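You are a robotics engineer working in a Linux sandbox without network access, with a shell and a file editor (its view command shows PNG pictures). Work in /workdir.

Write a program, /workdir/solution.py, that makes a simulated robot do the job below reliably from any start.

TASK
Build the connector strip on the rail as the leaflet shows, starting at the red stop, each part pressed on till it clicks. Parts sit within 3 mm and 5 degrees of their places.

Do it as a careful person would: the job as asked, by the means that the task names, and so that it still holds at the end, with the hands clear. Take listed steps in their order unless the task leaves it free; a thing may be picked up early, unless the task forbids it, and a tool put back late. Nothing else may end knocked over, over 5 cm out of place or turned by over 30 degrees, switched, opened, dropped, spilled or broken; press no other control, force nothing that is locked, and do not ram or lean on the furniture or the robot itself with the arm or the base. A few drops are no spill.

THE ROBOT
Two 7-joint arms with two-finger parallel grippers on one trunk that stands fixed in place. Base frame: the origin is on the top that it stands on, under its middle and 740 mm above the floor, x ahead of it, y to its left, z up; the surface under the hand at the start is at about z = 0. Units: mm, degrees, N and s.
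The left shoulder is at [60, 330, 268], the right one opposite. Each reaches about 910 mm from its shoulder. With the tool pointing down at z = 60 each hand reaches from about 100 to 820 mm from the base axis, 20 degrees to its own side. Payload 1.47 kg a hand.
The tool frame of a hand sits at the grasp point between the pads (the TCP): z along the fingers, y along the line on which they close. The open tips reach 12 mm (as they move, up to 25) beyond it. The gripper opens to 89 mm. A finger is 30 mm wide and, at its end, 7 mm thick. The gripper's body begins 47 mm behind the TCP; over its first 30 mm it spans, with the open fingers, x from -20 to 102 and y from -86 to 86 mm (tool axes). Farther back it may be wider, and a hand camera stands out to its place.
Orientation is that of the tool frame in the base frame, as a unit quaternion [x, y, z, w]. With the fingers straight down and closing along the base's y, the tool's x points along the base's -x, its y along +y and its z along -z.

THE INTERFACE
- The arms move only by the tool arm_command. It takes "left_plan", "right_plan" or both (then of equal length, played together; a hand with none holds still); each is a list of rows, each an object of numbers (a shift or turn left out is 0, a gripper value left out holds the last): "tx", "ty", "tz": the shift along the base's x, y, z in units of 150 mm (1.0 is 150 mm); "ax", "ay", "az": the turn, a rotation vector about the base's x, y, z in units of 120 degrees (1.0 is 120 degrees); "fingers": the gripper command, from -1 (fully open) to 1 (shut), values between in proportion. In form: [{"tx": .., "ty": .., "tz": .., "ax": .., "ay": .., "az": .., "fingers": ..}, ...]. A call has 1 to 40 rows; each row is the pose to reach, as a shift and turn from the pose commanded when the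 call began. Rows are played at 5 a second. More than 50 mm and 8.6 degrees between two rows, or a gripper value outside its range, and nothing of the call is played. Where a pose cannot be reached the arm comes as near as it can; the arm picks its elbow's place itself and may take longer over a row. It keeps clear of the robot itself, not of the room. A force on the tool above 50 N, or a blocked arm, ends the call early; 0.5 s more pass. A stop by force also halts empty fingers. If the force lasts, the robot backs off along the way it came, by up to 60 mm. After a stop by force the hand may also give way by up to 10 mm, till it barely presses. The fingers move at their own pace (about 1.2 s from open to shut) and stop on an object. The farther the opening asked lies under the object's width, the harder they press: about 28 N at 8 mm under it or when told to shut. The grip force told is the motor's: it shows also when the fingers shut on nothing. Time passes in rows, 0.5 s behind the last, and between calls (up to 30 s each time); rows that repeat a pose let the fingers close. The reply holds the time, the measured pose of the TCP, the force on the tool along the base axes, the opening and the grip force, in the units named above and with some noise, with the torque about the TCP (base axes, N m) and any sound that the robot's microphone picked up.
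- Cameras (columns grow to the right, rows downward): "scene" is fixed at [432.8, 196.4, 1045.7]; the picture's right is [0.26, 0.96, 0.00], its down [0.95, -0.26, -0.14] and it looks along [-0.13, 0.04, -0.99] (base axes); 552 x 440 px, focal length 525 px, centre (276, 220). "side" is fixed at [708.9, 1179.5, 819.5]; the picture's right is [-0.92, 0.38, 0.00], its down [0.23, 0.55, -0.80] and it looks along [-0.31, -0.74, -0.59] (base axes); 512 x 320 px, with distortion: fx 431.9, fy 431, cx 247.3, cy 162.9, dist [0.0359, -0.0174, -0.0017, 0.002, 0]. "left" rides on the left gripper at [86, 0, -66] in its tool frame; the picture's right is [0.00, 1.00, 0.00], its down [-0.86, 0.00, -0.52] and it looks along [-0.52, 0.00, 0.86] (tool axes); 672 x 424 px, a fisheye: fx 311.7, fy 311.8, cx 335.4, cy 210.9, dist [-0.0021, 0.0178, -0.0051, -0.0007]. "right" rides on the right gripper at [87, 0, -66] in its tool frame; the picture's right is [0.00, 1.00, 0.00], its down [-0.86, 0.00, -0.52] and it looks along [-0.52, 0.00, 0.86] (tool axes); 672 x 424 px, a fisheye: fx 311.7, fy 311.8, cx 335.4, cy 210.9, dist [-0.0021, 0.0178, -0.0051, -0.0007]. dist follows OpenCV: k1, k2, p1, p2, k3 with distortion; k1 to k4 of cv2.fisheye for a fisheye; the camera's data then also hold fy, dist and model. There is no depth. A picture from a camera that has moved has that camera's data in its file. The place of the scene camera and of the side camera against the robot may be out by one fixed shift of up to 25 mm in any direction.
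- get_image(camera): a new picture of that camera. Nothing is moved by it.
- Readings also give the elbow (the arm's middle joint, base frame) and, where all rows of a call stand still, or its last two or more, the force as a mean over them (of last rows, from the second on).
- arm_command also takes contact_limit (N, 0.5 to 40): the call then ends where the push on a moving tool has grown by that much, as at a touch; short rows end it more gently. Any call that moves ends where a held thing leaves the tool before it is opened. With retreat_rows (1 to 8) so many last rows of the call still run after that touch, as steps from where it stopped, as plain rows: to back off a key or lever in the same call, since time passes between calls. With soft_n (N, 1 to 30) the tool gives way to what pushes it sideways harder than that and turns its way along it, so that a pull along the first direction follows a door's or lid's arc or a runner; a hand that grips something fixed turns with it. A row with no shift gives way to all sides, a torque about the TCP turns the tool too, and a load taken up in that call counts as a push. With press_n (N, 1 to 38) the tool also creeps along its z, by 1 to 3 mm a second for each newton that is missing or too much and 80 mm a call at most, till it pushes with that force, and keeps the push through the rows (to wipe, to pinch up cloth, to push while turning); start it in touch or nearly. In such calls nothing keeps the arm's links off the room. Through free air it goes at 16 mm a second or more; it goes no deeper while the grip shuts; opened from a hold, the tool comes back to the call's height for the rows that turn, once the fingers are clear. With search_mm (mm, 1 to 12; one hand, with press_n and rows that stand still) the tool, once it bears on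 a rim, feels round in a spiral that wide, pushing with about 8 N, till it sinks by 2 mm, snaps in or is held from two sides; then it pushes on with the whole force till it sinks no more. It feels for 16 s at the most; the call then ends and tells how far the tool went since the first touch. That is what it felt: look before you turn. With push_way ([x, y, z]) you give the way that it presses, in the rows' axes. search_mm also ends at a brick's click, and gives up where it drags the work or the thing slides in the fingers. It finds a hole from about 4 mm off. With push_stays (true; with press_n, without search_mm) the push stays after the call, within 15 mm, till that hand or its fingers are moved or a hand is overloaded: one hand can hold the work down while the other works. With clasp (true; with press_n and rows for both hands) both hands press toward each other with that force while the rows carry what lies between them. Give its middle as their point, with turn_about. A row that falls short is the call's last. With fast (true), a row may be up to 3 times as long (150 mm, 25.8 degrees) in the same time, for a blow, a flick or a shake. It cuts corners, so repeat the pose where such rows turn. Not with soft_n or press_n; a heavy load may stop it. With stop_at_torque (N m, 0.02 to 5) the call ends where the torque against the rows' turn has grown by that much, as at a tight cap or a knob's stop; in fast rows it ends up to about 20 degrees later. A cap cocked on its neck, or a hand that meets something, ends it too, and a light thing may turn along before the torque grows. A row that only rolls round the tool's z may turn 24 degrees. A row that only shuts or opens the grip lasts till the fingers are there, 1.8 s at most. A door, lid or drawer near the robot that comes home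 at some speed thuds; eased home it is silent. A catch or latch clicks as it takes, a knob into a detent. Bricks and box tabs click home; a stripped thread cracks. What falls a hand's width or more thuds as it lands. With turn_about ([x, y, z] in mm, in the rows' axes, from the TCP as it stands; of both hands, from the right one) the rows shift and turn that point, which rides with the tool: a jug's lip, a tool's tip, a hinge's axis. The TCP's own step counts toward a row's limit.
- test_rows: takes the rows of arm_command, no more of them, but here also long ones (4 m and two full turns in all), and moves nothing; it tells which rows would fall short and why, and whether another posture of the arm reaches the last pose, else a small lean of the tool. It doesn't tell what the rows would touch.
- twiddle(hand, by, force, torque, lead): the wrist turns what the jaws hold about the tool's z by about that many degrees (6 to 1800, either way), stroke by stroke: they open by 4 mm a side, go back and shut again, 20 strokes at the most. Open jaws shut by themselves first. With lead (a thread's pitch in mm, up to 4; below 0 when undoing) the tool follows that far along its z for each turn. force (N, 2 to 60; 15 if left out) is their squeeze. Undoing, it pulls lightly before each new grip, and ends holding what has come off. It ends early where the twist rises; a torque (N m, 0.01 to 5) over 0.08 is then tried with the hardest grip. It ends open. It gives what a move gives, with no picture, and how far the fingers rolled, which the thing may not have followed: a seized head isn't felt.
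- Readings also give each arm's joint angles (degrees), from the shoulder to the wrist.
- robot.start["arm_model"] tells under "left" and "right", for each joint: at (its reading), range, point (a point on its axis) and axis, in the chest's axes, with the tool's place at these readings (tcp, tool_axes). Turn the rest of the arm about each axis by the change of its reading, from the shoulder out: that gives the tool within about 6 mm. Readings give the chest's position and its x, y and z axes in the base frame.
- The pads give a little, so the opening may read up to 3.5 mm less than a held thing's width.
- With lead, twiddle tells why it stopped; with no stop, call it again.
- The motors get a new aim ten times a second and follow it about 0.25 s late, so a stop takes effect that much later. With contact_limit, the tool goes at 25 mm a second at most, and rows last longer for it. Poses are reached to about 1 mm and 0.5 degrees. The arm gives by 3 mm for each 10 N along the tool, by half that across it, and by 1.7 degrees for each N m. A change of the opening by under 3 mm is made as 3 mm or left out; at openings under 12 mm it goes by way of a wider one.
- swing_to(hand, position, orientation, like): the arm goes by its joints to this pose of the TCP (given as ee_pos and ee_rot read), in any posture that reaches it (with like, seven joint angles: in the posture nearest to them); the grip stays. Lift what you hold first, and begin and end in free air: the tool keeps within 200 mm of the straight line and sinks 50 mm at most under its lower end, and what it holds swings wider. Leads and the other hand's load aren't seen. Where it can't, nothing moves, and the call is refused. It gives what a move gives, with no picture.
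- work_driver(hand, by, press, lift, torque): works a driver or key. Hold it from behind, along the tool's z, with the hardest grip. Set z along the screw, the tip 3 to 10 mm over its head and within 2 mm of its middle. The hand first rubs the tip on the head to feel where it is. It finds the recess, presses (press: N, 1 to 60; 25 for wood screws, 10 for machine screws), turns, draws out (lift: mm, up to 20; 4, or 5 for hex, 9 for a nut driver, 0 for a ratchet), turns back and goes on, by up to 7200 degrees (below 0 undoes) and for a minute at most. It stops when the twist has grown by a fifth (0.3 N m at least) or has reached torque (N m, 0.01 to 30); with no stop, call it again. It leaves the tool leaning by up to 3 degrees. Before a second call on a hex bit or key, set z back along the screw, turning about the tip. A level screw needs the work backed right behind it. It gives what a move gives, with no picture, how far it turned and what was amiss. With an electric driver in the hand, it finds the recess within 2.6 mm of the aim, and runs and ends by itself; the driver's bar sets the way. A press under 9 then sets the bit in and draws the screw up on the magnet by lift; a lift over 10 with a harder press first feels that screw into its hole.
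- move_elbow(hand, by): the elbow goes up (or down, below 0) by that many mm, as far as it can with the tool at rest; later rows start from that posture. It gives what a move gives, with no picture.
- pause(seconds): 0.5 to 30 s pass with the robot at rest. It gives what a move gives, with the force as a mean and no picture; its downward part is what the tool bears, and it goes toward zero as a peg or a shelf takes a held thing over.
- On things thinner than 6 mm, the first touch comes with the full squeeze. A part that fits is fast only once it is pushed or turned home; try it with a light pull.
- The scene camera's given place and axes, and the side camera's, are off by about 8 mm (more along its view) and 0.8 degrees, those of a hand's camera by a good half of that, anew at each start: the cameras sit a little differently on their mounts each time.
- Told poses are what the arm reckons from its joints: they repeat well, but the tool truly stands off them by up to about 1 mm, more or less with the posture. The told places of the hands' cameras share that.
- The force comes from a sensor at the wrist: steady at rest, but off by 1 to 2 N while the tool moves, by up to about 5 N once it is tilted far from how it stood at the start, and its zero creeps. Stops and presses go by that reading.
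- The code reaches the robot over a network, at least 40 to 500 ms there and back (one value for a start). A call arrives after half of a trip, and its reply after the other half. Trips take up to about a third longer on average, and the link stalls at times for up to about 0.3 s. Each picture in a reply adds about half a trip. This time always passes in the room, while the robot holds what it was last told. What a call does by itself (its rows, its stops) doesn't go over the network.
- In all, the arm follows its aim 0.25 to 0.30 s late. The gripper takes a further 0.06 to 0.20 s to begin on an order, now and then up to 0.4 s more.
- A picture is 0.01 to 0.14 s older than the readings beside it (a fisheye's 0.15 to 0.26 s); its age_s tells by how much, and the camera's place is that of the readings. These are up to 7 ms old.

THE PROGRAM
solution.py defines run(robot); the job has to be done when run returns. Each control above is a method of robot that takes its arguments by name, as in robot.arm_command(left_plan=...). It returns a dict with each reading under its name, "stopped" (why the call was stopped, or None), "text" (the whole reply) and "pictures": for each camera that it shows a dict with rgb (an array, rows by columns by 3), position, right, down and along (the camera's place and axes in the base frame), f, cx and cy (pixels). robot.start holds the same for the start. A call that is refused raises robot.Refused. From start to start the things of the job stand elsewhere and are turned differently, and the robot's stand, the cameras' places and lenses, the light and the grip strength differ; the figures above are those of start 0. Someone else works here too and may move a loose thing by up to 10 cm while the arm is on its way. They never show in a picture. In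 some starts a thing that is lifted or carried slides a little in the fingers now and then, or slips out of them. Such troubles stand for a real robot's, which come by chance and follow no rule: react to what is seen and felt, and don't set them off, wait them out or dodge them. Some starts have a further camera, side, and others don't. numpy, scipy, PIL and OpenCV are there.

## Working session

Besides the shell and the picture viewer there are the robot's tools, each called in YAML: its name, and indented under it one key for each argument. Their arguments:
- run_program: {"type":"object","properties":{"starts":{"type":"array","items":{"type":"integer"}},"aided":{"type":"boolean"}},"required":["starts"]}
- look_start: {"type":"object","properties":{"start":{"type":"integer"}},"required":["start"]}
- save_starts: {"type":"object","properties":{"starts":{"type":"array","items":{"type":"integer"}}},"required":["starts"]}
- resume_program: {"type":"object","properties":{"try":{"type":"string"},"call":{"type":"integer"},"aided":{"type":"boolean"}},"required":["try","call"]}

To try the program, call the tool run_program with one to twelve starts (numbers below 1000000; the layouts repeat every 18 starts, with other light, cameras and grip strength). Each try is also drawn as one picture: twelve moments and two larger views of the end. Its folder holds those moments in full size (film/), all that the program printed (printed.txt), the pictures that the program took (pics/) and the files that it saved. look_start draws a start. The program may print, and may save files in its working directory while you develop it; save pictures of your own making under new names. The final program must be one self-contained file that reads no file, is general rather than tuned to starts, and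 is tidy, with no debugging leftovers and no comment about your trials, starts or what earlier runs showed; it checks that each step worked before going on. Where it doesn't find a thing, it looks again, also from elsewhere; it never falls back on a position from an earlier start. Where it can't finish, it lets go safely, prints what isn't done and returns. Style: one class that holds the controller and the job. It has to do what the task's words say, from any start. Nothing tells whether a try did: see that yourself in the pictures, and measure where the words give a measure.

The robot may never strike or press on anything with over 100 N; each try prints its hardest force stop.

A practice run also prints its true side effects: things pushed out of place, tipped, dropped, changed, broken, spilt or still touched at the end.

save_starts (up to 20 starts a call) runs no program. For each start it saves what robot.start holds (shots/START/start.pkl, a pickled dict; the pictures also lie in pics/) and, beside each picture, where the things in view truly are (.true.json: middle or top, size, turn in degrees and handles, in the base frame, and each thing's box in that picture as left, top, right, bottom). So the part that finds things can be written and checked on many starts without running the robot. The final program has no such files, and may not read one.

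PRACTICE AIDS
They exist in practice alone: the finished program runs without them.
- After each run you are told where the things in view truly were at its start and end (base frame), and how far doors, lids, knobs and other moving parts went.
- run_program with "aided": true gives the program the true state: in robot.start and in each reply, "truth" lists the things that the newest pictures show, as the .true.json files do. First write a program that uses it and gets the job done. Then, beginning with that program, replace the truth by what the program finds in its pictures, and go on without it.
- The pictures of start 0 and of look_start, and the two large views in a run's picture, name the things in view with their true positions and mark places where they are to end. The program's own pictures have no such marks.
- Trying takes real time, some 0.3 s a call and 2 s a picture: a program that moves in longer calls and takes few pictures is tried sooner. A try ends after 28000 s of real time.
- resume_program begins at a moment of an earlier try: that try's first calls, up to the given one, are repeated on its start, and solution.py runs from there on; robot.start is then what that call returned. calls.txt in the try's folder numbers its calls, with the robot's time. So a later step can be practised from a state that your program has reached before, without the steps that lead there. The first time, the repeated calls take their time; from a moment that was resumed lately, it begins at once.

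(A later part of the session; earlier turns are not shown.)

```bash
cd /workdir && cat src/20_vision.py
```

```text
# Colours as (log red/green, log blue/green), some also as they look under a sheen. Neutral is
# split by brightness into pale and black.
TINTS = {"mat": [(-1.05, -0.25)], "pale": [(0, 0)], "blue": [(-1.0, 0.6), (-0.4, 0.5)],
         "green": [(-0.85, -1.2)], "yellow": [(0.1, -1.4)], "orange": [(0.7, -1.6), (0.65, -0.65)],
         "red": [(1.4, 0)]}
COLOURS = list(TINTS) + ["black", "hidden"]
HIDDEN = COLOURS.index("hidden")
# What else shows on a part beside its own colour: pins and labels.
ALSO = {"black": [], "pale": [], "blue": ["orange", "yellow"], "green": ["orange", "yellow"],
        "orange": ["yellow"], "red": ["orange", "yellow"]}


def make_view(picture):
    """A picture with its camera, and for each pixel how much it looks like each colour."""
    told = shift(np.array(picture["position"], float))
    told[:3, :3] = Rotation.from_matrix(
        np.column_stack([picture["right"], picture["down"], picture["along"]])).as_matrix()
    rgb = np.asarray(picture["rgb"])[..., :3].astype(np.float32)
    logs = np.log(cv2.GaussianBlur(rgb, (0, 0), 0.6) + 8)
    warm, cold = logs[..., 0] - logs[..., 1], logs[..., 2] - logs[..., 1]
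    gaps = np.array([np.min([(warm - a) ** 2 + (cold - b) ** 2 for a, b in tints], 0)
                     for tints in TINTS.values()])
    shares = np.exp(np.maximum((gaps.min(0) - gaps) * 4, -30))
    shares /= shares.sum(0)
    mat = shares[0] > 0.9
    level = np.percentile(logs[..., 1][mat], 60) if mat.sum() > 500 else 4.7
    dark = 1 / (1 + np.exp((logs[..., 1] - level + np.array([0.95, 0.55])[:, None, None]) * 10))
    shares = np.concatenate([shares, (shares[:2] * dark).sum(0)[None]], dtype=np.float32)
    shares[:2] *= 1 - dark
    view = Record(told=told, pose=told, rgb=rgb, shares=shares,
                  labels=shares.argmax(0).astype(np.uint8),
                  focal=np.array([picture["f"], picture.get("fy", picture["f"])], float),
                  centre=np.array([picture["cx"], picture["cy"]], float),
                  dist=np.r_[picture.get("dist", []), np.zeros(5)],
                  fisheye=picture.get("model") == "fisheye", screens=NOTHING, subtracted=False)
    view.labels[~in_picture(view, all_pixels(view), -1)] = HIDDEN
    return view


def project(view, points, pose=None):
    """Pixels of points in the base frame; far outside the picture for those behind the lens."""
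    pose = view.pose if pose is None else pose
    local = (points - pose[:3, 3]) @ pose[:3, :3]
    k, side = view.dist, np.hypot(local[..., 0], local[..., 1]) + 1e-9
    angle = np.arctan2(side, local[..., 2])
    if view.fisheye:
        square = angle ** 2
        radius = angle * (1 + square * (k[0] + square * (k[1] + square * (k[2] + square * k[3]))))
    else:
        radius = np.tan(np.minimum(angle, 0.8))
        radius = radius * (1 + radius ** 2 * (k[0] + radius ** 2 * k[1]))
    radius = np.where(angle < (1.4 if view.fisheye else 0.8), radius, 5.0)
    return view.centre + view.focal * local[..., :2] * (radius / side)[..., None]


def rays(view, pixels):
    """Unit directions in the base frame through pixels."""
    plane = (np.asarray(pixels, float) - view.centre) / view.focal
    seen, k = np.linalg.norm(plane, axis=-1) + 1e-9, view.dist
    true = seen
    for _ in range(3):
        square = true ** 2
        true = seen / (1 + square * (k[0] + square * (k[1] + view.fisheye * square * (k[2] + square * k[3]))))
    angle = true if view.fisheye else np.arctan(true)
    local = np.concatenate([plane * (np.sin(angle) / seen)[..., None], np.cos(angle)[..., None]], -1)
    return local @ view.pose[:3, :3].T


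def on_level(view, pixels, height):
    """Where the rays through pixels come down to a height."""
    ways = rays(view, pixels)
    return view.pose[:3, 3] + ways * ((height - view.pose[2, 3]) / np.minimum(ways[..., 2], -0.02))[..., None]


def in_picture(view, pixels, border=2):
    inside = ((pixels > border) & (pixels < np.array(view.labels.shape[::-1]) - 1 - border)).all(-1)
    return inside & (np.linalg.norm((pixels - view.centre) / view.focal, axis=-1) < 1.02)


def labels_at(view, points):
    pixels = project(view, points)
    inside = in_picture(view, pixels)
    pixels = np.rint(pixels * inside[..., None]).astype(int)
    return np.where(inside, view.labels[pixels[..., 1], pixels[..., 0]], HIDDEN)


def sample(image, pixels):
    pixels = pixels.astype(np.float32)
    return cv2.remap(image, pixels[..., 0], pixels[..., 1], cv2.INTER_LINEAR,
                     borderMode=cv2.BORDER_REPLICATE)


def blocked(eye, points, things, margin=0.0):
    """Whether the line from the eye to each point passes through one of the solids."""
    ways = (np.reshape(points, (-1, 3)) - eye).T.astype(np.float32)
    hit = np.zeros(ways.shape[1], bool)
    for thing in things:
        into, half, radius = thing[:12].reshape(3, 4), thing[12:15, None], thing[15]
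        index = np.flatnonzero(~hit)
        start = (into[:, :3] @ eye + into[:, 3]).astype(np.float32)[:, None]
        way = into[:, :3] @ ways[:, index] + 1e-9
        middle, span = -start / way, (half + radius + margin) / np.abs(way)
        enter, leave = np.maximum((middle - span).max(0), 0), np.minimum((middle + span).min(0), 1)
        inside = enter < leave
        index, way, at = index[inside], way[:, inside], (enter + leave)[inside] / 2
        if radius:
            for _ in range(3):
                core = np.clip(start + way * at, -half, half)
                at = np.clip(((core - start) * way).sum(0) / (way * way).sum(0), 0, 1)
            index = index[np.linalg.norm(start + way * at - core, axis=0) < radius + margin]
        hit[index] = True
    return hit.reshape(np.shape(points)[:-1])


def hide(view, things, colours=None, margin=0.0, unless=NOTHING):
    """Marks what shows the solids instead of the bench as hidden, in these colours or in all."""
    chosen = [COLOURS.index(name) for name in colours or COLOURS[1:-1]]
    rows, columns = np.nonzero(np.isin(view.labels, chosen))
    points = on_level(view, np.column_stack([columns, rows]), 0)
    hit = blocked(view.pose[:3, 3], points, things, margin) & ~blocked(view.pose[:3, 3], points, unless)
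    view.labels[rows[hit], columns[hit]] = HIDDEN


def discount(view, things, cover, weights, least, colour):
    """Counts a fixture's own pale tone, as it shows beside what covers it, as another colour.
    What stands out from that tone, by a weighted sum of the logarithms of red, green and blue,
    is left pale."""
    pale, other, eye = COLOURS.index("pale"), COLOURS.index(colour), view.pose[:3, 3]
    pixels = np.argwhere(np.isin(view.labels, (pale, COLOURS.index("black"))))[:, ::-1]
    pixels = pixels[blocked(eye, on_level(view, pixels, 0), things, 2)]
    (columns, rows), bare = pixels.T, ~blocked(eye, on_level(view, pixels, 0), cover, 2)
    if bare.sum() > 200:
        tones = np.log(cv2.GaussianBlur(view.rgb, (0, 0), 1.0)[rows, columns] + 8) @ weights
        own = np.clip(1.25 - 0.75 * (tones - np.percentile(tones[bare], 45)) / least, 0, 1)
        moved = np.outer((1, -1), own * view.shares[pale, rows, columns])
        view.shares[[[other], [pale]], rows, columns] += moved
        view.labels[rows, columns] = view.shares[:, rows, columns].argmax(0)


def all_pixels(view):
    return np.moveaxis(np.indices(view.labels.shape)[::-1], 0, -1)


def subtract(view, earlier):
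    """Counts as mat whatever looks as it did in an earlier view from about the same place."""
    warped = sample(earlier.rgb, project(earlier, on_level(view, all_pixels(view), 15)))
    now, before = (np.log(cv2.GaussianBlur(rgb, (0, 0), 0.8) + 20) for rgb in (view.rgb, warped))
    change = np.maximum(now - cv2.dilate(before, None), cv2.erode(before, None) - now).max(2)
    changed = cv2.morphologyEx((change > 0.05).astype(np.uint8), cv2.MORPH_OPEN, None)
    changed = cv2.morphologyEx(changed, cv2.MORPH_CLOSE, None, iterations=5)
    same = cv2.dilate(changed, None) == 0
    view.shares[:, same] = np.eye(HIDDEN)[:, :1]
    view.labels[same], view.subtracted = 0, True


def patch(x0, x1, y0, y1, z, spacing):
    """Points spread over a level rectangle."""
    xs, ys = (np.linspace(a, b, int((b - a) / spacing) + 1 + (b > a)) for a, b in ((x0, x1), (y0, y1)))
    return np.array([(x, y, z) for x in xs for y in ys], float)


def rim(x0, x1, y0, y1, z, out, spacing):
    """Points along a level rectangle's edge, by out outside of it."""
    sides = [(x0, x1, y0 - out, y0 - out), (x0, x1, y1 + out, y1 + out),
             (x0 - out, x0 - out, y0, y1), (x1 + out, x1 + out, y0, y1)]
    return np.vstack([patch(*side, z, spacing) for side in sides])


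def looks_of_fixtures():
    """For each fixture: groups of points on and round it, and the colours that they show."""
    neutral, face = ("pale", "black"), turn("x", 90 - LEAFLET_LEAN)
    print_colours = [name for name in COLOURS[1:-1]]
    return {
        "rail": [(rim(*PLATE[:4], 6, -3, 30), neutral), (rim(*PLATE[:4], 0, 6, 30), ("mat",)),
                 (patch(-82, -73, -16, 16, 37, 12), ("red",)),
                 (patch(-70, 70, -38, -38, 6, 20), ("pale",)),
                 (patch(-60, 85, 33, 33, 6, 20), ("black",))],
        "holder": [(rim(*HOLDER[:4], 17, -3, 25), ("pale", "orange")),
                   (rim(*HOLDER[:4], 8, 12, 25), ("mat",)),
                   (patch(-70, 90, -20, 20, 17, 20), ("pale",))],
        "leaflet": [(carry(face, patch(-190, 190, 25, 280, 0, 65)), print_colours),
                    (carry(face, patch(-200, 200, 7, 7, 0, 30)), ("pale",)),
                    (carry(face, patch(-203, 203, 10, 120, 0, 28)[np.r_[:5, -5:0]]), ("pale",)),
                    (patch(-200, 200, -8, -8, 0, 30), ("mat",)),
                    (carry(face, patch(-220, 220, 5, 45, 0, 12)[np.r_[:5, -5:0]]), ("mat",))]}


def locate(views, groups, around, spread, random):
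    """The level pose near a guess at which a fixture's points best show their colours, and
    the share of them that do. The spread is in x, y and degrees of the guess's frame."""
    points = np.vstack([group for group, _ in groups])
    table = np.vstack([np.tile([(name in colours) - 0.7 * (name not in colours) for name in COLOURS],
                               (len(group), 1)) / len(group) / len(groups) for group, colours in groups])
    table[:, HIDDEN] = 0

    def poses(rows):
        stack = np.tile(np.eye(4), (len(rows), 1, 1))
        stack[:, :3, :3], stack[:, :2, 3] = rotations(UP, np.radians(rows[:, 2])), rows[:, :2]
        return around @ stack

    def scores(rows):
        total = seen = 0
        for view in views:
            labels = labels_at(view, carry(poses(rows), points))
            total = total + table[np.arange(len(points)), labels]
            seen = seen + (labels != HIDDEN)
        return (total / np.maximum(seen, 1)).sum(1)

    rows = random.uniform(-1, 1, (int(np.clip(np.prod(spread) / 1200, 1500, 40000)), 3)) * spread
    for size in (14, 9, 6, 4, 2.5, 1.5, 1):
        marks = np.concatenate([scores(rows[at:at + 2000]) for at in range(0, len(rows), 2000)])
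        best = rows[np.argsort(-marks)[:int(8 + size * 6)]]
        rows = np.vstack([best, np.repeat(best, 14, 0)
                          + random.normal(0, size, (14 * len(best), 3)) * (1, 1, 0.5)])
    return poses(np.median(best, 0)[None])[0], marks.max()


MARK_PITCH = 0.25


def mark_grid(half_x, half_y):
    """Points of a level plane round its origin, as fine as marks are sought."""
    xs, ys = (np.arange(-count, count + 1) * MARK_PITCH
              for count in np.rint(np.array([half_x, half_y]) / MARK_PITCH))
    return np.stack([*np.meshgrid(xs, ys), np.zeros((len(ys), len(xs)))], -1)


def screw_mark():
    radius = np.linalg.norm(mark_grid(7, 7), axis=-1)
    return (radius < 4.5) - 0.4 * (radius < 1.6)


def slot_mark(length, width):
    return -1.0 * (np.abs(mark_grid(length / 2 + 4, width / 2 + 4)) < (length / 2, width / 2, 1)).all(-1)


def find_mark(view, pose, mark, within):
    """The point of a plane, near its origin, at which a pattern of light and dark shows; or None."""
    half = np.array(mark.shape[::-1]) // 2
    grid = carry(pose, mark_grid(*(half * MARK_PITCH + within)))
    if not in_picture(view, project(view, pose[:3, 3]), 14):
        return None
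    match = cv2.matchTemplate(sample(view.rgb[..., 0], project(view, grid)),
                              cv2.GaussianBlur(mark.astype(np.float32), (0, 0), 2), cv2.TM_CCOEFF_NORMED)
    row, column = np.unravel_index(match.argmax(), match.shape)
    if match.max() < 0.7 or min(row, column) == 0 or max(row, column) == len(match) - 1:
        return None
    fine = [(a - c) / (a - 2 * b + c) / 2
            for a, b, c in (match[row, column - 1:column + 2], match[row - 1:row + 2, column])]
    return grid[row + half[1], column + half[0]] + pose[:3, :2] @ fine * MARK_PITCH


def find_slots(view, holder):
    """The holder's exact pose from its empty slots, or None."""
    for pose in (holder, holder @ turn("z", 180)):
        found = [(along, find_mark(view, pose @ shift(along, 0, SLOT_MOUTH), slot_mark(length, width), 12))
                 for along, length, width, *_ in (SHAPES[kind].slot for kind in PINNED)]
        found = [(along, point) for along, point in found if point is not None]
        if len(found) >= 2:
            alongs, points = map(np.array, zip(*found))
            way = np.polyfit(alongs, points, 1)[0]
            if abs(np.linalg.norm(way) - 1) < 0.025:
                way /= np.linalg.norm(way)
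                return frame(way, UP, points.mean(0) - way * alongs.mean() - UP * SLOT_MOUTH)
    return None


def nudge(values):
    """The pose of a small shift (mm) and turn (degrees)."""
    pose = shift(np.asarray(values[:3], float))
    pose[:3, :3] = Rotation.from_rotvec(values[3:], degrees=True).as_matrix()
    return pose


def find_fingers(views, tool, mount):
    """Points on the outline of the open fingers, at the last view's tool pose; the pixels at
    which they show, dark in every view; and the outline's normals there."""
    view, steps = views[-1], np.arange(-9, 12, 0.25)
    image = np.max([other.rgb.sum(2) for other in views], 0).astype(np.float32)
    found = []
    for first, last, out in np.vstack([FINGER_EDGES, FINGER_EDGES * (1, -1, 1)]):
        points = np.linspace(first, last, 4)
        pixels, outer = project(view, carry(tool, [points, points + out]), view.told @ mount)
        normals = np.gradient(pixels, axis=0)[:, ::-1] * (1, -1)
        normals *= (np.sign(((outer - pixels) * normals).sum(1)) / np.linalg.norm(normals, axis=1))[:, None]
        profiles = sample(image, pixels[:, None] + steps[:, None] * normals[:, None])
        for point, pixel, normal, profile in zip(carry(tool, points), pixels, normals, profiles):
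            at = np.convolve(np.diff(np.log(profile + 60)), np.ones(5), "same").argmax()
            near = np.s_[max(at - 7, 0):at + 8]
            rises = np.maximum(np.diff(profile)[near], 1e-6)
            found.append((point, pixel + normal * (rises @ (steps[:-1][near] + 0.125)) / rises.sum(), normal))
    return map(np.array, zip(*found))


def adjust_arm(arm, views, tool, rail, random):
    """The camera's offset on its mount, the errors of the joint readings and the rail's pose
    that fit the plate's screws and the fingers in all views; None if they do not fit well."""
    guesses = [locate([view], looks_of_fixtures()["rail"], rail, (25, 25, 5), random)[0] for view in views]
    joints, told = np.array([view.joints for view in views]), np.array([view.told for view in views])
    values, fingers = np.zeros(17), None
    spreads = np.repeat((20, 4, 1, 0.1), (3, 3, 6, 1))  # of the mount's shift and turn, and of the errors

    def unpack(values):
        mount, errors = nudge(values[:6]), np.radians(values[6:13])
        return Record(mount=mount, errors=errors, cameras=corrections(arm, joints, errors) @ told @ mount,
                      rail=rail @ nudge(np.r_[values[13:16], 0, 0, values[16]]))

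    def misses(values):
        found = unpack(values)
        screws = carry(found.rail, PLATE_SCREWS)
        rows = [project(views[number], screws[at], found.cameras[number]) - pixel for number, at, pixel in seen]
        if fingers:
            points, pixels, normals = fingers
            rows.append(((project(views[-1], points, told[-1] @ found.mount) - pixels) * normals).sum(1))
        return np.concatenate(rows + [values[:13] / spreads, [found.rail[2, 3]]])

    for within in (12, 6, 3):
        seen = [(number, at, find_mark(views[number], guess @ shift(screw), screw_mark(), within))
                for number, guess in enumerate(guesses) for at, screw in enumerate(PLATE_SCREWS)]
        seen = [(number, at, project(views[number], point)) for number, at, point in seen if point is not None]
        if len(seen) < 10:
            return None
        values = least_squares(misses, values, loss="cauchy").x
        guesses = told @ np.linalg.inv(unpack(values).cameras) @ unpack(values).rail
    for loss in ("soft_l1", "cauchy"):
        fingers = list(find_fingers(views, tool, unpack(values).mount))
        values = least_squares(misses, values, loss=loss).x
    gaps = np.linalg.norm(misses(values)[:2 * len(seen)].reshape(-1, 2), axis=1)
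    return unpack(values) if (gaps < 2).sum() >= 20 and np.minimum(gaps, 3).mean() < 1.2 else None


def edge_points(boxes):
    """Points along the boxes' edges, and the normals of the two faces that meet there."""
    rows = []
    for box in np.reshape(boxes, (-1, 3, 2)):
        for along, first_end, second_end in itertools.product(range(3), (0, 1), (0, 1)):
            first, second = (along + 1) % 3, (along + 2) % 3
            low, high = box[along]
            for at in np.linspace(low + 1, high - 1, int((high - low) / 2)):
                row = np.zeros((3, 3))
                row[0, [along, first, second]] = at, box[first, first_end], box[second, second_end]
                row[1, first], row[2, second] = 2 * first_end - 1, 2 * second_end - 1
                rows.append(row)
    return np.swapaxes(rows, 0, 1)


EDGES = {kind: edge_points(form.boxes) for kind, form in SHAPES.items()}


def outline(view, kind, pose):
    """Points of the part on its outline in this view, and the outward normals in the picture."""
    points, first, second = EDGES[kind]
    eye = carry(np.linalg.inv(pose), view.pose[:3, 3])
    toward = eye - points
    edge = ((toward * first).sum(1) > 0) != ((toward * second).sum(1) > 0)
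    points, toward, along = points[edge], toward[edge], np.cross(first, second)[edge]
    out = np.cross(along, toward)
    out *= (np.sign((out * (first + second)[edge]).sum(1)) / np.linalg.norm(out, axis=1))[:, None]
    keep = ~blocked(eye, eye + 2 * (points + 0.8 * out - eye), solids(SHAPES[kind].boxes))
    pixels = project(view, carry(pose, points))
    keep &= in_picture(view, pixels, 4)
    keep &= ~blocked(view.pose[:3, 3], carry(pose, points + 0.8 * out), view.screens)
    tangents = (project(view, carry(pose, points + along)) - pixels)[:, ::-1] * (1, -1)
    outward = ((project(view, carry(pose, points + out)) - pixels) * tangents).sum(1)
    normals = tangents * (np.sign(outward) / (np.linalg.norm(tangents, axis=1) + 1e-9))[:, None]
    return points[keep], normals[keep]


def own_colours(kind):
    colour = SHAPES[kind].colour
    return [COLOURS.index(name) for name in [colour] + ALSO[colour]]


def likeness(view, kind):
    """A picture that falls off across the outline of a part of this kind."""
    light = np.log(cv2.GaussianBlur(view.rgb[..., 1], (0, 0), 0.6) + 20)
    if SHAPES[kind].colour == "black":
        return -1.5 * light
    own = 0.7 * view.shares[own_colours(kind)].sum(0) + 0.5 * (1 - view.shares[0])
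    return 0.5 * own + 2.5 * light if kind == "tag's top" else own


def fit(views, kind, pose, freedom, axes=np.eye(4), reach=6.0):
    """Moves a part's outline onto the edges of its colour. The freedom says how far it may be
    off along and about the given axes (mm, degrees), the reach how far edges are sought (mm).
    Returns the pose and the share of the outline that lies on an edge."""
    pivot = frame(axes[:3, 0], axes[:3, 2], carry(pose, (0, 0, SHAPES[kind].height / 2)))
    within = np.linalg.inv(pivot) @ pose
    images = [likeness(view, kind) for view in views]
    values, support = np.zeros(7), 0.0
    prior = np.diag(1 / np.maximum(np.r_[freedom, 0.5], 1e-3) ** 2)
    for window in reach * np.array([1, 1, 0.7, 0.5, 0.35, 0.25, 0.2, 0.2]):
        poses = [pivot @ nudge(values[:6] + 0.1 * step) @ within for step in np.eye(7)[:, :6]]
        slopes, misses, weights = [], [], []
        for view, image in zip(views, images):
            points, normals = outline(view, kind, poses[6])
            if len(points) < 8:
                continue
            pixels = project(view, carry(np.array(poses), points))
            scale = view.focal[0] / np.linalg.norm(pivot[:3, 3] - view.pose[:3, 3])
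            limit = max(2.0, window * scale)
            steps = np.arange(-np.ceil(limit) - 2, np.ceil(limit) + 2.1, 0.5)
            profile = sample(image, pixels[6][:, None] + steps[:, None] * normals[:, None])
            drops = sum(profile[:, 4 - at:-4 - at] - np.roll(profile, -at, 1)[:, 4:-4]
                        for at in (1, 2, 3, 4)) / 4
            best = (drops * np.exp(-0.5 * (steps[4:-4] / limit) ** 2)).argmax(1)
            near = best[:, None] + np.arange(9)
            falls = np.maximum(-np.diff(np.take_along_axis(profile, near, 1)), 0) + 1e-6
            misses.append((falls * (steps[near[:, :-1]] + 0.25)).sum(1) / falls.sum(1) - values[6])
            slopes.append(np.column_stack([((pixels[:6] - pixels[6]) * normals).sum(2).T / 0.1,
                                           np.ones(len(points))]))
            strong = np.clip(drops[np.arange(len(best)), best] * 2.5 - 0.5, 0, 1)
            weights.append(strong / (1 + (misses[-1] / (0.4 * limit)) ** 2) ** 2)
        if not slopes:
            return pose, 0.0
        slopes, misses, weights = np.vstack(slopes), np.hstack(misses), np.hstack(weights)
        support = np.mean((weights > 0.15) & (np.abs(misses) < 1.2))
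        weighted = slopes.T * weights * 0.5
        values += np.linalg.solve(weighted @ slopes + prior, weighted @ misses - prior @ values)
    return pivot @ nudge(values[:6]) @ within, support


def fit_resting(views, kind, pose):
    """Fits a part as it can slide and turn on what it rests on."""
    if kind == "marker tag" and pose[2, 2] > 0.99:
        return max((fit(views, "tag's top", pose @ shift(0, off), (3, 3, 0, 0, 0, 4), reach=3)
                    for off in (0, -1.5, 1.5)), key=lambda result: result[1])
    return fit(views, kind, pose, (5, 5, 0, 0, 0, 8))


def silhouette(view, kind, pose, origin=(0, 0), size=None):
    """The part's mask in the picture, or in a window of it."""
    mask = np.zeros(size or view.labels.shape, np.uint8)
    for pixels in project(view, carry(pose, corners(SHAPES[kind].boxes))):
        cv2.fillConvexPoly(mask, cv2.convexHull(np.rint((pixels - origin) * 8).astype(np.int32)),
                           1, shift=3)
    return mask > 0


def resting_poses(kind):
    """How a part can lie or stand on the bench, with its middle over the origin: flat first."""
    form = SHAPES[kind]
    turns = [turn("x", 90), turn("y", 90), turn("x", 180)]
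    turns += [np.eye(4)] * (form.slot is None)
    poses = []
    for pose in turns:
        points = carry(pose, corners(form.boxes).reshape(-1, 3))
        middle = (points.min(0) + points.max(0)) / 2
        poses.append(shift(-middle[0], -middle[1], -points[:, 2].min()) @ pose)
    return poses


def loose_part(kind, pose, mark=1.0, reach=0.0):
    """A part that is not home yet: how well it was seen, and from how far unless its pose is sure."""
    return Record(kind=kind, pose=pose, mark=mark, reach=reach or 150.0, inspected=not reach, vetted=False)


def middle_of(part):
    return carry(part.pose, (0, 0, SHAPES[part.kind].height / 2))


def come_to_rest(kind, pose):
    """A measured pose, made square with the bench if it nearly is, and not sunk into it."""
    middle, up = shift(carry(pose, (0, 0, SHAPES[kind].height / 2))), pose[2, :3]
    face = np.abs(up).argmax()
    if abs(up[face]) > 0.998:
        tilt = np.degrees(np.cross(pose[:3, face] * np.sign(up[face]), UP))
        pose = middle @ nudge(np.r_[0, 0, 0, tilt]) @ np.linalg.inv(middle) @ pose
    lowest = carry(pose, corners(SHAPES[kind].boxes))[..., 2].min()
    return shift(0, 0, -lowest * (lowest < 2)) @ pose


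def window_on(view, blob, margin):
    """The part of a view round a blob of pixels."""
    rows, columns = np.nonzero(blob)
    origin = np.maximum([columns.min() - margin, rows.min() - margin], 0)
    box = np.s_[origin[1]:rows.max() + margin, origin[0]:columns.max() + margin]
    return Record(view=view, origin=origin, blob=blob[box], shown=view.labels[box] != HIDDEN,
                  centre=np.array([columns.mean(), rows.mean()]))


def overlap(window, kind, pose):
    """How well a part at this pose covers the window's blob, from 0 to 1."""
    mask = silhouette(window.view, kind, pose, window.origin, window.blob.shape)
    common, shown = np.count_nonzero(mask & window.blob), np.count_nonzero(mask & window.shown)
    return common / (np.count_nonzero(window.blob) - common + 0.7 * shown + 0.3 * np.count_nonzero(mask))


def match_blob(window, kinds):
    """The kind and resting pose that best explain a blob, with a mark from 0 to 1."""
    view, guesses = window.view, []
    for kind in kinds:
        for way, rest in enumerate(resting_poses(kind)):
            spot = on_level(view, window.centre, carry(rest, (0, 0, SHAPES[kind].height / 2))[2])
            for yaw in range(0, 180 if way > 1 else 360, 15):
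                pose = shift(*spot[:2]) @ turn("z", yaw) @ rest
                mask = silhouette(view, kind, pose, window.origin, window.blob.shape) & window.shown
                if mask.any():
                    centre = np.argwhere(mask).mean(0)[::-1] + window.origin
                    pose = shift(spot - on_level(view, centre, spot[2])) @ pose
                    guesses.append((overlap(window, kind, pose) - 0.03 * (way > 0), way, kind, pose))
    results = []
    for _, way, kind, pose in sorted(guesses, key=lambda guess: -guess[0])[:6]:
        pose, support = fit([view], kind, pose, (8, 8, 0, 0, 0, 15))
        mark = 0.65 * overlap(window, kind, pose) + 0.35 * support - 0.03 * (way > 0)
        results.append(Record(kind=kind, pose=pose, mark=mark))
    return max(results, key=lambda part: part.mark, default=None)


def meeting_point(windows):
    """The point nearest to the lines of sight through the blobs' centres."""
    ways = np.array([rays(window.view, window.centre) for window in windows])
    across = np.eye(3) - ways[:, :, None] * ways[:, None]
    eyes = np.array([window.view.pose[:3, 3] for window in windows])
    return np.linalg.lstsq(across.sum(0), np.einsum("nab,nb->a", across, eyes), rcond=None)[0]


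def match_windows(windows, kinds, guesses, random):
    """The kind and pose, however it leans, that best explain a blob seen from several sides."""
    def covering(kind, pose):
        return Record(kind=kind, pose=pose, mark=np.mean([overlap(each, kind, pose) for each in windows]))

    centre = meeting_point(windows)
    turns = Rotation.from_quat(random.normal(size=(800, 4))).as_rotvec(degrees=True)
    tumbled = [covering(kind, nudge(np.r_[centre, angles]) @ shift(0, 0, -SHAPES[kind].height / 2))
               for kind in kinds for angles in turns]
    results = [covering(guess.kind, guess.pose) for guess in guesses]
    for part in results + sorted(tumbled, key=lambda part: -part.mark)[:10]:
        for size in np.geomspace(5, 1, 70):
            middle = shift(middle_of(part))
            moved = middle @ nudge(random.normal(0, size, 6) * (1, 1, 1, 2.5, 2.5, 2.5)) @ np.linalg.inv(middle)
            part = max(part, covering(part.kind, moved @ part.pose), key=lambda part: part.mark)
        results.append(part)
    views = [window.view for window in windows]
    for part in results:
        pose, support = fit(views, part.kind, part.pose, (5, 5, 5, 12, 12, 12), reach=4)
        part.pose, part.mark = pose, 0.6 * covering(part.kind, pose).mark + 0.4 * support
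    return max(results, key=lambda part: part.mark)
```

```bash
cd /workdir && cat src/30_class.py
```

```text
Setback = RuntimeError  # a step went wrong; the job goes on from a new look


class StripBuilder:
    """The controller of both arms and the job."""

    def __init__(self, robot):
        self.robot = robot
        self.now = robot.start
        chest = np.array(robot.start["chest position"], float)
        self.arms = {hand: make_arm(robot.start["arm_model"][hand], chest, side)
                     for hand, side in zip(HANDS, (-1, 1))}
        self.random = np.random.default_rng(0)
        self.calibrations, self.parking = {}, {}
        self.trails = {hand: [] for hand in HANDS}  # the rows of joints that each arm came by
        self.refused = {hand: [] for hand in HANDS}  # those that it could not take
        self.unreached = {hand: [] for hand in HANDS}  # those to which it found no way
        self.shunned = {hand: [] for hand in HANDS}  # the tool poses at which a grip or put failed
        self.rail = self.leaflet = self.held = self.working = None
        self.holder = None  # in the rail's frame
        self.backdrops = []  # views of the bare rail, each with the hand that took it
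        self.loose, self.good_places, self.dismissed = [], [], []
        self.done = self.popped = 0  # steps, and parts that were heard to come off again
        self.surveyed = self.clicked = False

    # Readings

    def correction(self, hand):
        """What takes the told poses of a hand and its camera to the true ones, as far as is known."""
        errors = self.calibrations[hand].errors if hand in self.calibrations else 0.0
        return corrections(self.arms[hand], self.joints(hand), errors)[0]

    def pose(self, hand):
        told = shift(np.array(self.now[hand + "_ee_pos"], float))
        told[:3, :3] = Rotation.from_quat(self.now[hand + "_ee_rot"]).as_matrix()
        return self.correction(hand) @ told

    def joints(self, hand):
        return np.radians(self.now[hand + "_joint angles"])

    def opening(self, hand):
        return self.now[hand + "_opening"]

    def force(self, hand):
        return np.array(self.now[hand + "_wrist_force"], float)

    # The room

    def trunk(self):
        """The mast between the arms and the column under each shoulder."""
        things = [solids([(0, 0, 0, 0, 0, 30), (0, 0, 0, 0, 30, 90)], radius=(52, 38)),
                  solids([(-105, 70, -28, 28, 80, 128)], radius=6),
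                  solids([(0, 0, 0, 0, 0, 900)], shift(0, 0, 115) @ turn("y", -14.6), 30)]
        for arm in self.arms.values():
            things.append(solids([(0, 0, 0, 0, 0, 150), (0, 0, 0, 0, -10, 8), (-75, 0, 0, 0, 20, 50)],
                                 shift(*arm.shoulder[:2]), (56, 65, 28)))
        return np.vstack(things)

    def columns(self):
        """The room round the columns that the robot keeps its hands out of."""
        return np.vstack([solids([(0, 0, 0, 0, 0, 150)], shift(*arm.shoulder[:2]), 73)
                          for arm in self.arms.values()])

    def furniture(self):
        """What stands round the bench top, and the leaflet; room for it while it is not found."""
        if self.rail is None:
            return NOTHING
        return np.vstack([solids(SURROUNDINGS, self.rail),
                          solids([(-360, 330, 170, 470, 0, 275)], self.rail) if self.leaflet is None
                          else solids([LEAFLET], self.leaflet @ turn("x", -LEAFLET_LEAN))])

    def jigs(self):
        """The rail on its plate, with the stop, and the holder."""
        return np.vstack([solids([PLATE, RAIL, STOP], self.rail), NOTHING if self.holder is None
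                          else solids([HOLDER, HOLDER_LUGS], self.rail @ self.holder)])

    def slot(self, kind, owner=None):
        """The pose of a part that stands in its slot of the holder, or in another kind's."""
        along, (yaw, height) = SHAPES[owner or kind].slot[0], SHAPES[kind].slot[3:]
        return self.rail @ self.holder @ shift(along, 0, height) @ turn("z", yaw)

    def seat(self, step):
        kind, along, height = STEPS[step]
        return self.rail @ shift(along, 0, height) @ turn("z", 0 if "bridge" in kind else -90)

    def strip(self, first=0, last=None):
        """The parts that are home, or those of some steps."""
        return np.vstack([NOTHING] + [solids(SHAPES[STEPS[step][0]].boxes, self.seat(step))
                                      for step in range(first, self.done if last is None else last)])

    def others(self, part):
        """The loose parts but one."""
        return np.vstack([NOTHING] + [solids(SHAPES[other.kind].boxes, other.pose)
                                      for other in self.loose if other is not part])

    def arm_solids(self, hand, margin, joints=None):
        joints = self.joints(hand) if joints is None else joints
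        balls = self.arm_balls(hand, joints, self.opening(hand))[0]
        balls = balls[balls[:, 3] > 8]
        return solids(np.repeat(balls[:, :3], 2, axis=1), radius=balls[:, 3] + margin)

    def obstacles(self, hand, without=None, at_once=False):
        """Everything that this hand's arm has to keep off, now or once the other is parked."""
        top, other = 0 if self.surveyed else 66, HANDS[hand == "left"]
        things = [solids([(-3000, 3000, -3000, 3000, -500, top), (-600, 250, -300, 300, 820, 2000)]),
                  self.furniture(), self.trunk(),
                  self.arm_solids(other, 15, None if at_once else self.parking[other][0])]
        if self.rail is not None:
            things += [self.jigs(), self.strip()]
        return np.vstack(things + [self.others(without)])

    def hand_balls(self, opening, held=None):
        balls = [BODY_BALLS, finger_balls(opening)]
        if held is not None:
            points = carry(held.pose, corners(SHAPES[held.kind].boxes).reshape(-1, 3))
            balls.append(np.column_stack([points, np.full(len(points), 2.0)]))
        return np.vstack(balls)

    def arm_balls(self, hand, joints, opening, held=None):
        """For each row of joints: the balls of the arm, then those of the hand."""
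        arm, tool = self.arms[hand], self.hand_balls(opening, held)
        links = link_poses(arm, joints)
        riders = links[:, ARM_BALLS[:, 0].astype(int) - 1]
        centres = np.concatenate([
            np.einsum("nkab,kb->nka", riders[..., :3, :3], arm.balls) + riders[..., :3, 3],
            carry(links[:, 6] @ arm.tool, tool[:, :3])], 1)
        radii = np.broadcast_to(np.r_[ARM_BALLS[:, 4], tool[:, 3]], centres.shape[:2])
        return np.concatenate([centres, radii[..., None]], 2)

    def hand_room(self, poses, opening, things):
        """The least gap between the hand and the things, at each tool pose."""
        balls = self.hand_balls(opening)
        return (distance(carry(poses, balls[:, :3]), things) - balls[:, 3]).min(-1)

    def arm_room(self, hand, joints, opening, things, held=None, links_only=False):
        """The least gap of the arm to the things and to itself, for each row of joints."""
        balls = self.arm_balls(hand, joints, opening, held)
        count, body = len(ARM_BALLS), len(BODY_BALLS)
        moving = balls[:, 3:count if links_only else None]
        gaps = distance(moving[..., :3], things) - moving[..., 3]
        gaps[:, :count - 3] -= 6

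        def between(first, second):
            apart = np.linalg.norm(first[:, :, None, :3] - second[:, None, :, :3], axis=-1)
            return (apart - first[:, :, None, 3] - second[:, None, :, 3]).min((1, 2))

        front = balls[:, 15:][:, balls[0, 15:, 3] > 8]
        return np.minimum.reduce([gaps.min(1), between(balls[:, :8], front),
                                  between(balls[:, 8:17], balls[:, count + 2:count + body]) + 10])

    # Planning

    def stations(self, hand, goals, away, opening, things, least=0.5):
        """The tool poses among the goals that this arm can come to in a straight line from
        the shift away: for each its index, its cost and the joints at the line's far end."""
        goals = np.array(goals).reshape(-1, 4, 4)
        away = np.broadcast_to(away, (len(goals), 3))
        index = np.flatnonzero(~is_among(as_rows(goals), self.shunned[hand]))
        for part in (0, 0.1, 0.25, 0.5, 1) if away.any() else (0,):
            poses = goals[index].copy()
            poses[:, :3, 3] += away[index] * part
            index = index[self.hand_room(poses, opening, np.vstack([things, self.columns()])) > least]
        if not len(index):
            return []
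        first, which = postures(self.arms[hand], goals[index], (0, -35, 35, -70, 70))
        index, joints, room = index[which], first, np.full(len(first), 40.0)
        for part in (0, 0.5, 1) if away.any() else (0,):
            if not len(index):
                return []
            poses = goals[index].copy()
            poses[:, :3, 3] += away[index] * part
            joints, reached = solve_joints(self.arms[hand], poses, joints)
            room = np.minimum(room, self.arm_room(hand, joints, opening, things, links_only=True))
            keep = reached & within_limits(joints) & (room > 4)
            index, joints, first, room = index[keep], joints[keep], first[keep], room[keep]
        if not len(index):
            return []
        spare = np.minimum(np.minimum(first, joints) - JOINT_ROOM[:, 0],
                           JOINT_ROOM[:, 1] - np.maximum(first, joints)).min(1)
        sweep = np.abs(joints - first).max(1)
        costs = (0.5 * np.abs(first[:, 2]) + 0.4 * np.abs(first[:, 4]) + 4 * (first[:, 5] < 0) + 3 * sweep
                 + 0.25 * np.abs(joints - self.joints(hand)).max(1) * (hand == self.working)
                 + 5 * np.maximum(0, 0.25 - spare) + (40 - room) / 20)
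        balls = self.arm_balls(hand, first, opening)[:, 17:]
        costs += np.maximum(0, 30 - (distance(balls[..., :3], self.trunk()) - balls[..., 3]).min(1)) / 8
        found = {}
        usable = (sweep < 0.6) & ~is_among(joints, self.refused[hand]) & ~is_among(joints, self.unreached[hand])
        for row in np.argsort(costs):
            if usable[row] and index[row] not in found:
                found[index[row]] = Record(hand=hand, index=index[row], cost=costs[row],
                                           joints=joints[row], pose=goals[index[row]],
                                           away=away[index[row]])
        return list(found.values())

    def route(self, hand, goal):
        """Rows of joints that lead to the goal in straight, free lines; None if there are none."""
        arm, start, things = self.arms[hand], self.joints(hand), self.obstacles(hand, at_once=True)

        def room(joints):
            return self.arm_room(hand, joints, self.opening(hand), things, self.held)

        pair = np.array([start, goal])
        ends = room(pair)
        if ends[1] < 0:
            return None

        def free(first, last):
            steps = int(np.abs(last - first) @ JOINT_SWEEP) + 3
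            path = np.linspace(first, last, steps)
            needed = np.minimum.reduce([ends[0] - 2 + 40 * np.abs(path - start).max(1),
                                        ends[1] - 2 + 40 * np.abs(path - goal).max(1),
                                        np.full(steps, 18.0)])
            order = np.argsort(np.arange(steps) * 0.618 % 1)
            if is_among(path[np.abs(path - start).max(1) > 0.2], self.refused[hand]).any():
                return False
            return all((room(path[rows]) > needed[rows]).all()
                       for rows in np.split(order, [10, 50]) if len(rows))

        def detours():
            yield []
            for rise in (50, 110, 200):
                lifted, reached = solve_joints(arm, shift(0, 0, rise) @ tool_poses(arm, pair), pair)
                lifted = np.where((reached & within_limits(lifted))[:, None], lifted, pair)
                yield from ([lifted.mean(0)], [lifted[0]], [lifted[1]], list(lifted))
            for lean, bend in TUCKS:
                tucked = [np.r_[row[0], np.radians([lean, 0, bend, 0, 180 - bend - lean]), row[6]]
                          for row in pair]
                yield from ([np.mean(tucked, 0)], tucked[:1], tucked[1:], tucked)

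        for path in detours():
            if all(free(a, b) for a, b in zip([start] + path, path + [goal])):
                return path + [goal]
        back = [start]
        for row in self.trails[hand][:-9:-1]:
            if not free(back[-1], row):
                break
            back.append(row)
        path = self.explore(back, goal, free, lambda rows: rows[
            (room(rows) > 22) & faces_forward(arm, rows) & (tool_poses(arm, rows)[:, 2, 3] < 650)])
        legs = []
        while path is not None and len(path) > 1:
            path = path[next(at for at in range(len(path) - 1, 0, -1)
                             if at == 1 or free(path[0], path[at])):]
            legs.append(path[0])
        return legs or None

    def explore(self, back, goal, free, clear):
        """Grows trees of free lines, from the way that the arm came and from the goal, till
        the two meet; the way along them."""
        trees = [[back[:count + 1] for count in range(len(back))], [[goal]]]
        for attempt in range(400):
            own, other = trees if attempt % 2 else trees[::-1]
            aim = self.random.uniform(*JOINT_ROOM.T) * (1, 0.5, 0.5, 1, 1, 1, 1)
            branch = min(own, key=lambda branch: np.abs(branch[-1] - aim) @ JOINT_SWEEP)
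            steps = branch[-1] + (aim - branch[-1]) * self.random.uniform(0, 0.7, (24, 7))
            step = next((row for row in clear(steps)[:3] if free(branch[-1], row)), None)
            if step is not None:
                own.append(branch + [step])
                for meeting in sorted(other, key=lambda branch: np.abs(branch[-1] - step) @ JOINT_SWEEP)[:2]:
                    if free(step, meeting[-1]):
                        way = own[-1] + meeting[::-1]
                        return way if attempt % 2 else way[::-1]
        return None

    # Motion

    def act(self, control, **arguments):
        """Calls a control that moves the robot; true if it ran to its end."""
        self.now = getattr(self.robot, control)(**arguments)
        heard = " ".join(line for line in self.now["text"].splitlines() if line.startswith("heard"))
        self.clicked |= "snap" in heard or "click" in heard
        self.popped += "pop" in heard
        if self.held is not None and self.opening(self.working) < self.held.width - 5:
            self.held = None
            raise Setback("the part slipped out of the fingers")
        return not self.now["stopped"] and "out of reach" not in self.now["text"]

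    def drive(self, hand, by, twist=np.zeros(3), step=25.0, opening=None, rest=0, **options):
        """Shifts and turns the tool's aim in a straight line."""
        count = int(np.clip(np.ceil(max(np.linalg.norm(by) / step, np.linalg.norm(twist) / 6)),
                            1, 40 - rest))
        rows = []
        for part in np.minimum(1, np.arange(1, count + rest + 1) / count):
            values = np.r_[by / 150, twist / 120] * part
            rows.append(dict(zip(("tx", "ty", "tz", "ax", "ay", "az"), values.tolist())))
            if opening is not None:
                rows[-1]["fingers"] = float(np.clip(1 - 2 * opening / FULL_OPENING, -1, 1))
        return self.act("arm_command", **{hand + "_plan": rows}, **options)

    def move(self, hand, goal, step=25.0, **options):
        """Takes the tool in a straight line to a pose."""
        return self.drive(hand, *difference(self.pose(hand), goal), step, **options)

    def settle(self, hand, goal, within=0.35):
        """Corrects the tool's pose till it reads right."""
        for gain in (1, 0.8, 0.7, 0.6):
            by, twist = difference(self.pose(hand), goal)
            if np.linalg.norm(by * (1, 1, 0.4)) < within and np.linalg.norm(twist) < 1.5 * within:
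                break
            self.drive(hand, gain * by, gain * twist, 10, rest=1)

    def set_fingers(self, hand, opening):
        self.drive(hand, np.zeros(3), opening=opening, rest=1)

    def swing(self, hand, goal):
        """Goes by the joints, by halves where the tool would stray from its line or the robot
        refuses; false if it refuses even a short way, or takes another posture."""
        arm, start = self.arms[hand], self.joints(hand)
        poses = tool_poses(arm, np.linspace(start, goal, 9))
        line, sweep = poses[:, :3, 3], np.abs(goal - start).max()
        if (sweep < 2.3 and line[:, 2].min() > line[[0, -1], 2].min() - 30
                and np.linalg.norm(line - np.linspace(line[0], line[-1], 9), axis=1).max() < 110):
            try:
                arrived = self.act("swing_to", hand=hand, position=line[-1].tolist(),
                                   orientation=Rotation.from_matrix(poses[-1, :3, :3]).as_quat().tolist(),
                                   like=np.degrees(goal).tolist())
            except self.robot.Refused:
                if sweep < 0.45:
                    self.refused[hand].append(goal)
                    return False
            else:
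                self.trails[hand].append(start)
                planned, actual = self.arm_balls(hand, [goal, self.joints(hand)], 0)
                if arrived and np.linalg.norm(planned - actual, axis=1).max() < 30:
                    return True
                self.refused[hand].append(goal)
                if not arrived:
                    raise Setback("the arm was stopped on its way")
                return False
        return self.swing(hand, (start + goal) / 2) and self.swing(hand, goal)

    def travel(self, hand, goal):
        """Takes the arm to a row of joints round everything; false if it finds no way."""
        for _ in range(3):
            path = self.route(hand, goal)
            if path is None:
                break
            if all(self.swing(hand, joints) for joints in path):
                return True
        self.unreached[hand].append(goal)
        return False

    def choose_parking(self):
        """Ranks the postures in which each arm is least in the way of the other, among those
        that it can swing to freely from over the rail."""
        headings = np.arange(-150, 151, 15)
        rows = np.radians([[(heading, lean, 0, bend, 0, 180 - bend - lean, 0) for heading in headings]
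                           for lean, bend in TUCKS])
        things, rows = np.vstack([self.furniture(), self.trunk()]), rows.reshape(-1, 7)
        for hand, other in zip(HANDS, HANDS[::-1]):
            room = self.arm_room(hand, rows, FULL_OPENING, things)
            balls = self.arm_balls(hand, rows, FULL_OPENING)[:, 3:len(ARM_BALLS) + 1, :3]
            spots = [self.arms[other].shoulder, *carry(self.rail, [(0, 80, 250), (0, 0, 450)])]
            gaps = [np.linalg.norm(balls - spot, axis=2).min(1) for spot in spots]
            x, y, _ = carry(np.linalg.inv(self.rail), balls[:, -1]).T
            trespass = (y > BENCH[2] - 100) * np.maximum(0, np.abs(x) - BENCH[1] + 40)
            passage, home = room.reshape(len(TUCKS), -1).max(0), gaps[1][:len(headings)].argmin()
            passage = [passage[min(at, home):max(at, home) + 1].min() for at in range(len(headings))]
            costs = (10 * np.maximum(0, 66 - room) + 30 * np.maximum(0, 45 - np.tile(passage, len(TUCKS)))
                     + 3 * trespass - sum(gaps))
            self.parking[hand] = rows[np.argsort(costs)[:12]]

    def park(self, hand):
        """Takes the arm out of the way, to the best posture that there is a way to."""
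        for rank, joints in enumerate(self.parking[hand]):
            if np.abs(joints - self.joints(hand)).max() < 0.15 or self.travel(hand, joints):
                self.parking[hand] = np.roll(self.parking[hand], -rank, 0)
                return
        raise Setback(f"the {hand} arm cannot get out of the way")

    def use(self, hand):
        """Makes this hand the working one; the other gets out of its way."""
        if self.working != hand:
            self.park(HANDS[hand == "left"])
            self.working = hand
        if hand not in self.calibrations:
            self.calibrate(hand)
        self.rail = self.calibrations[hand].rail
```

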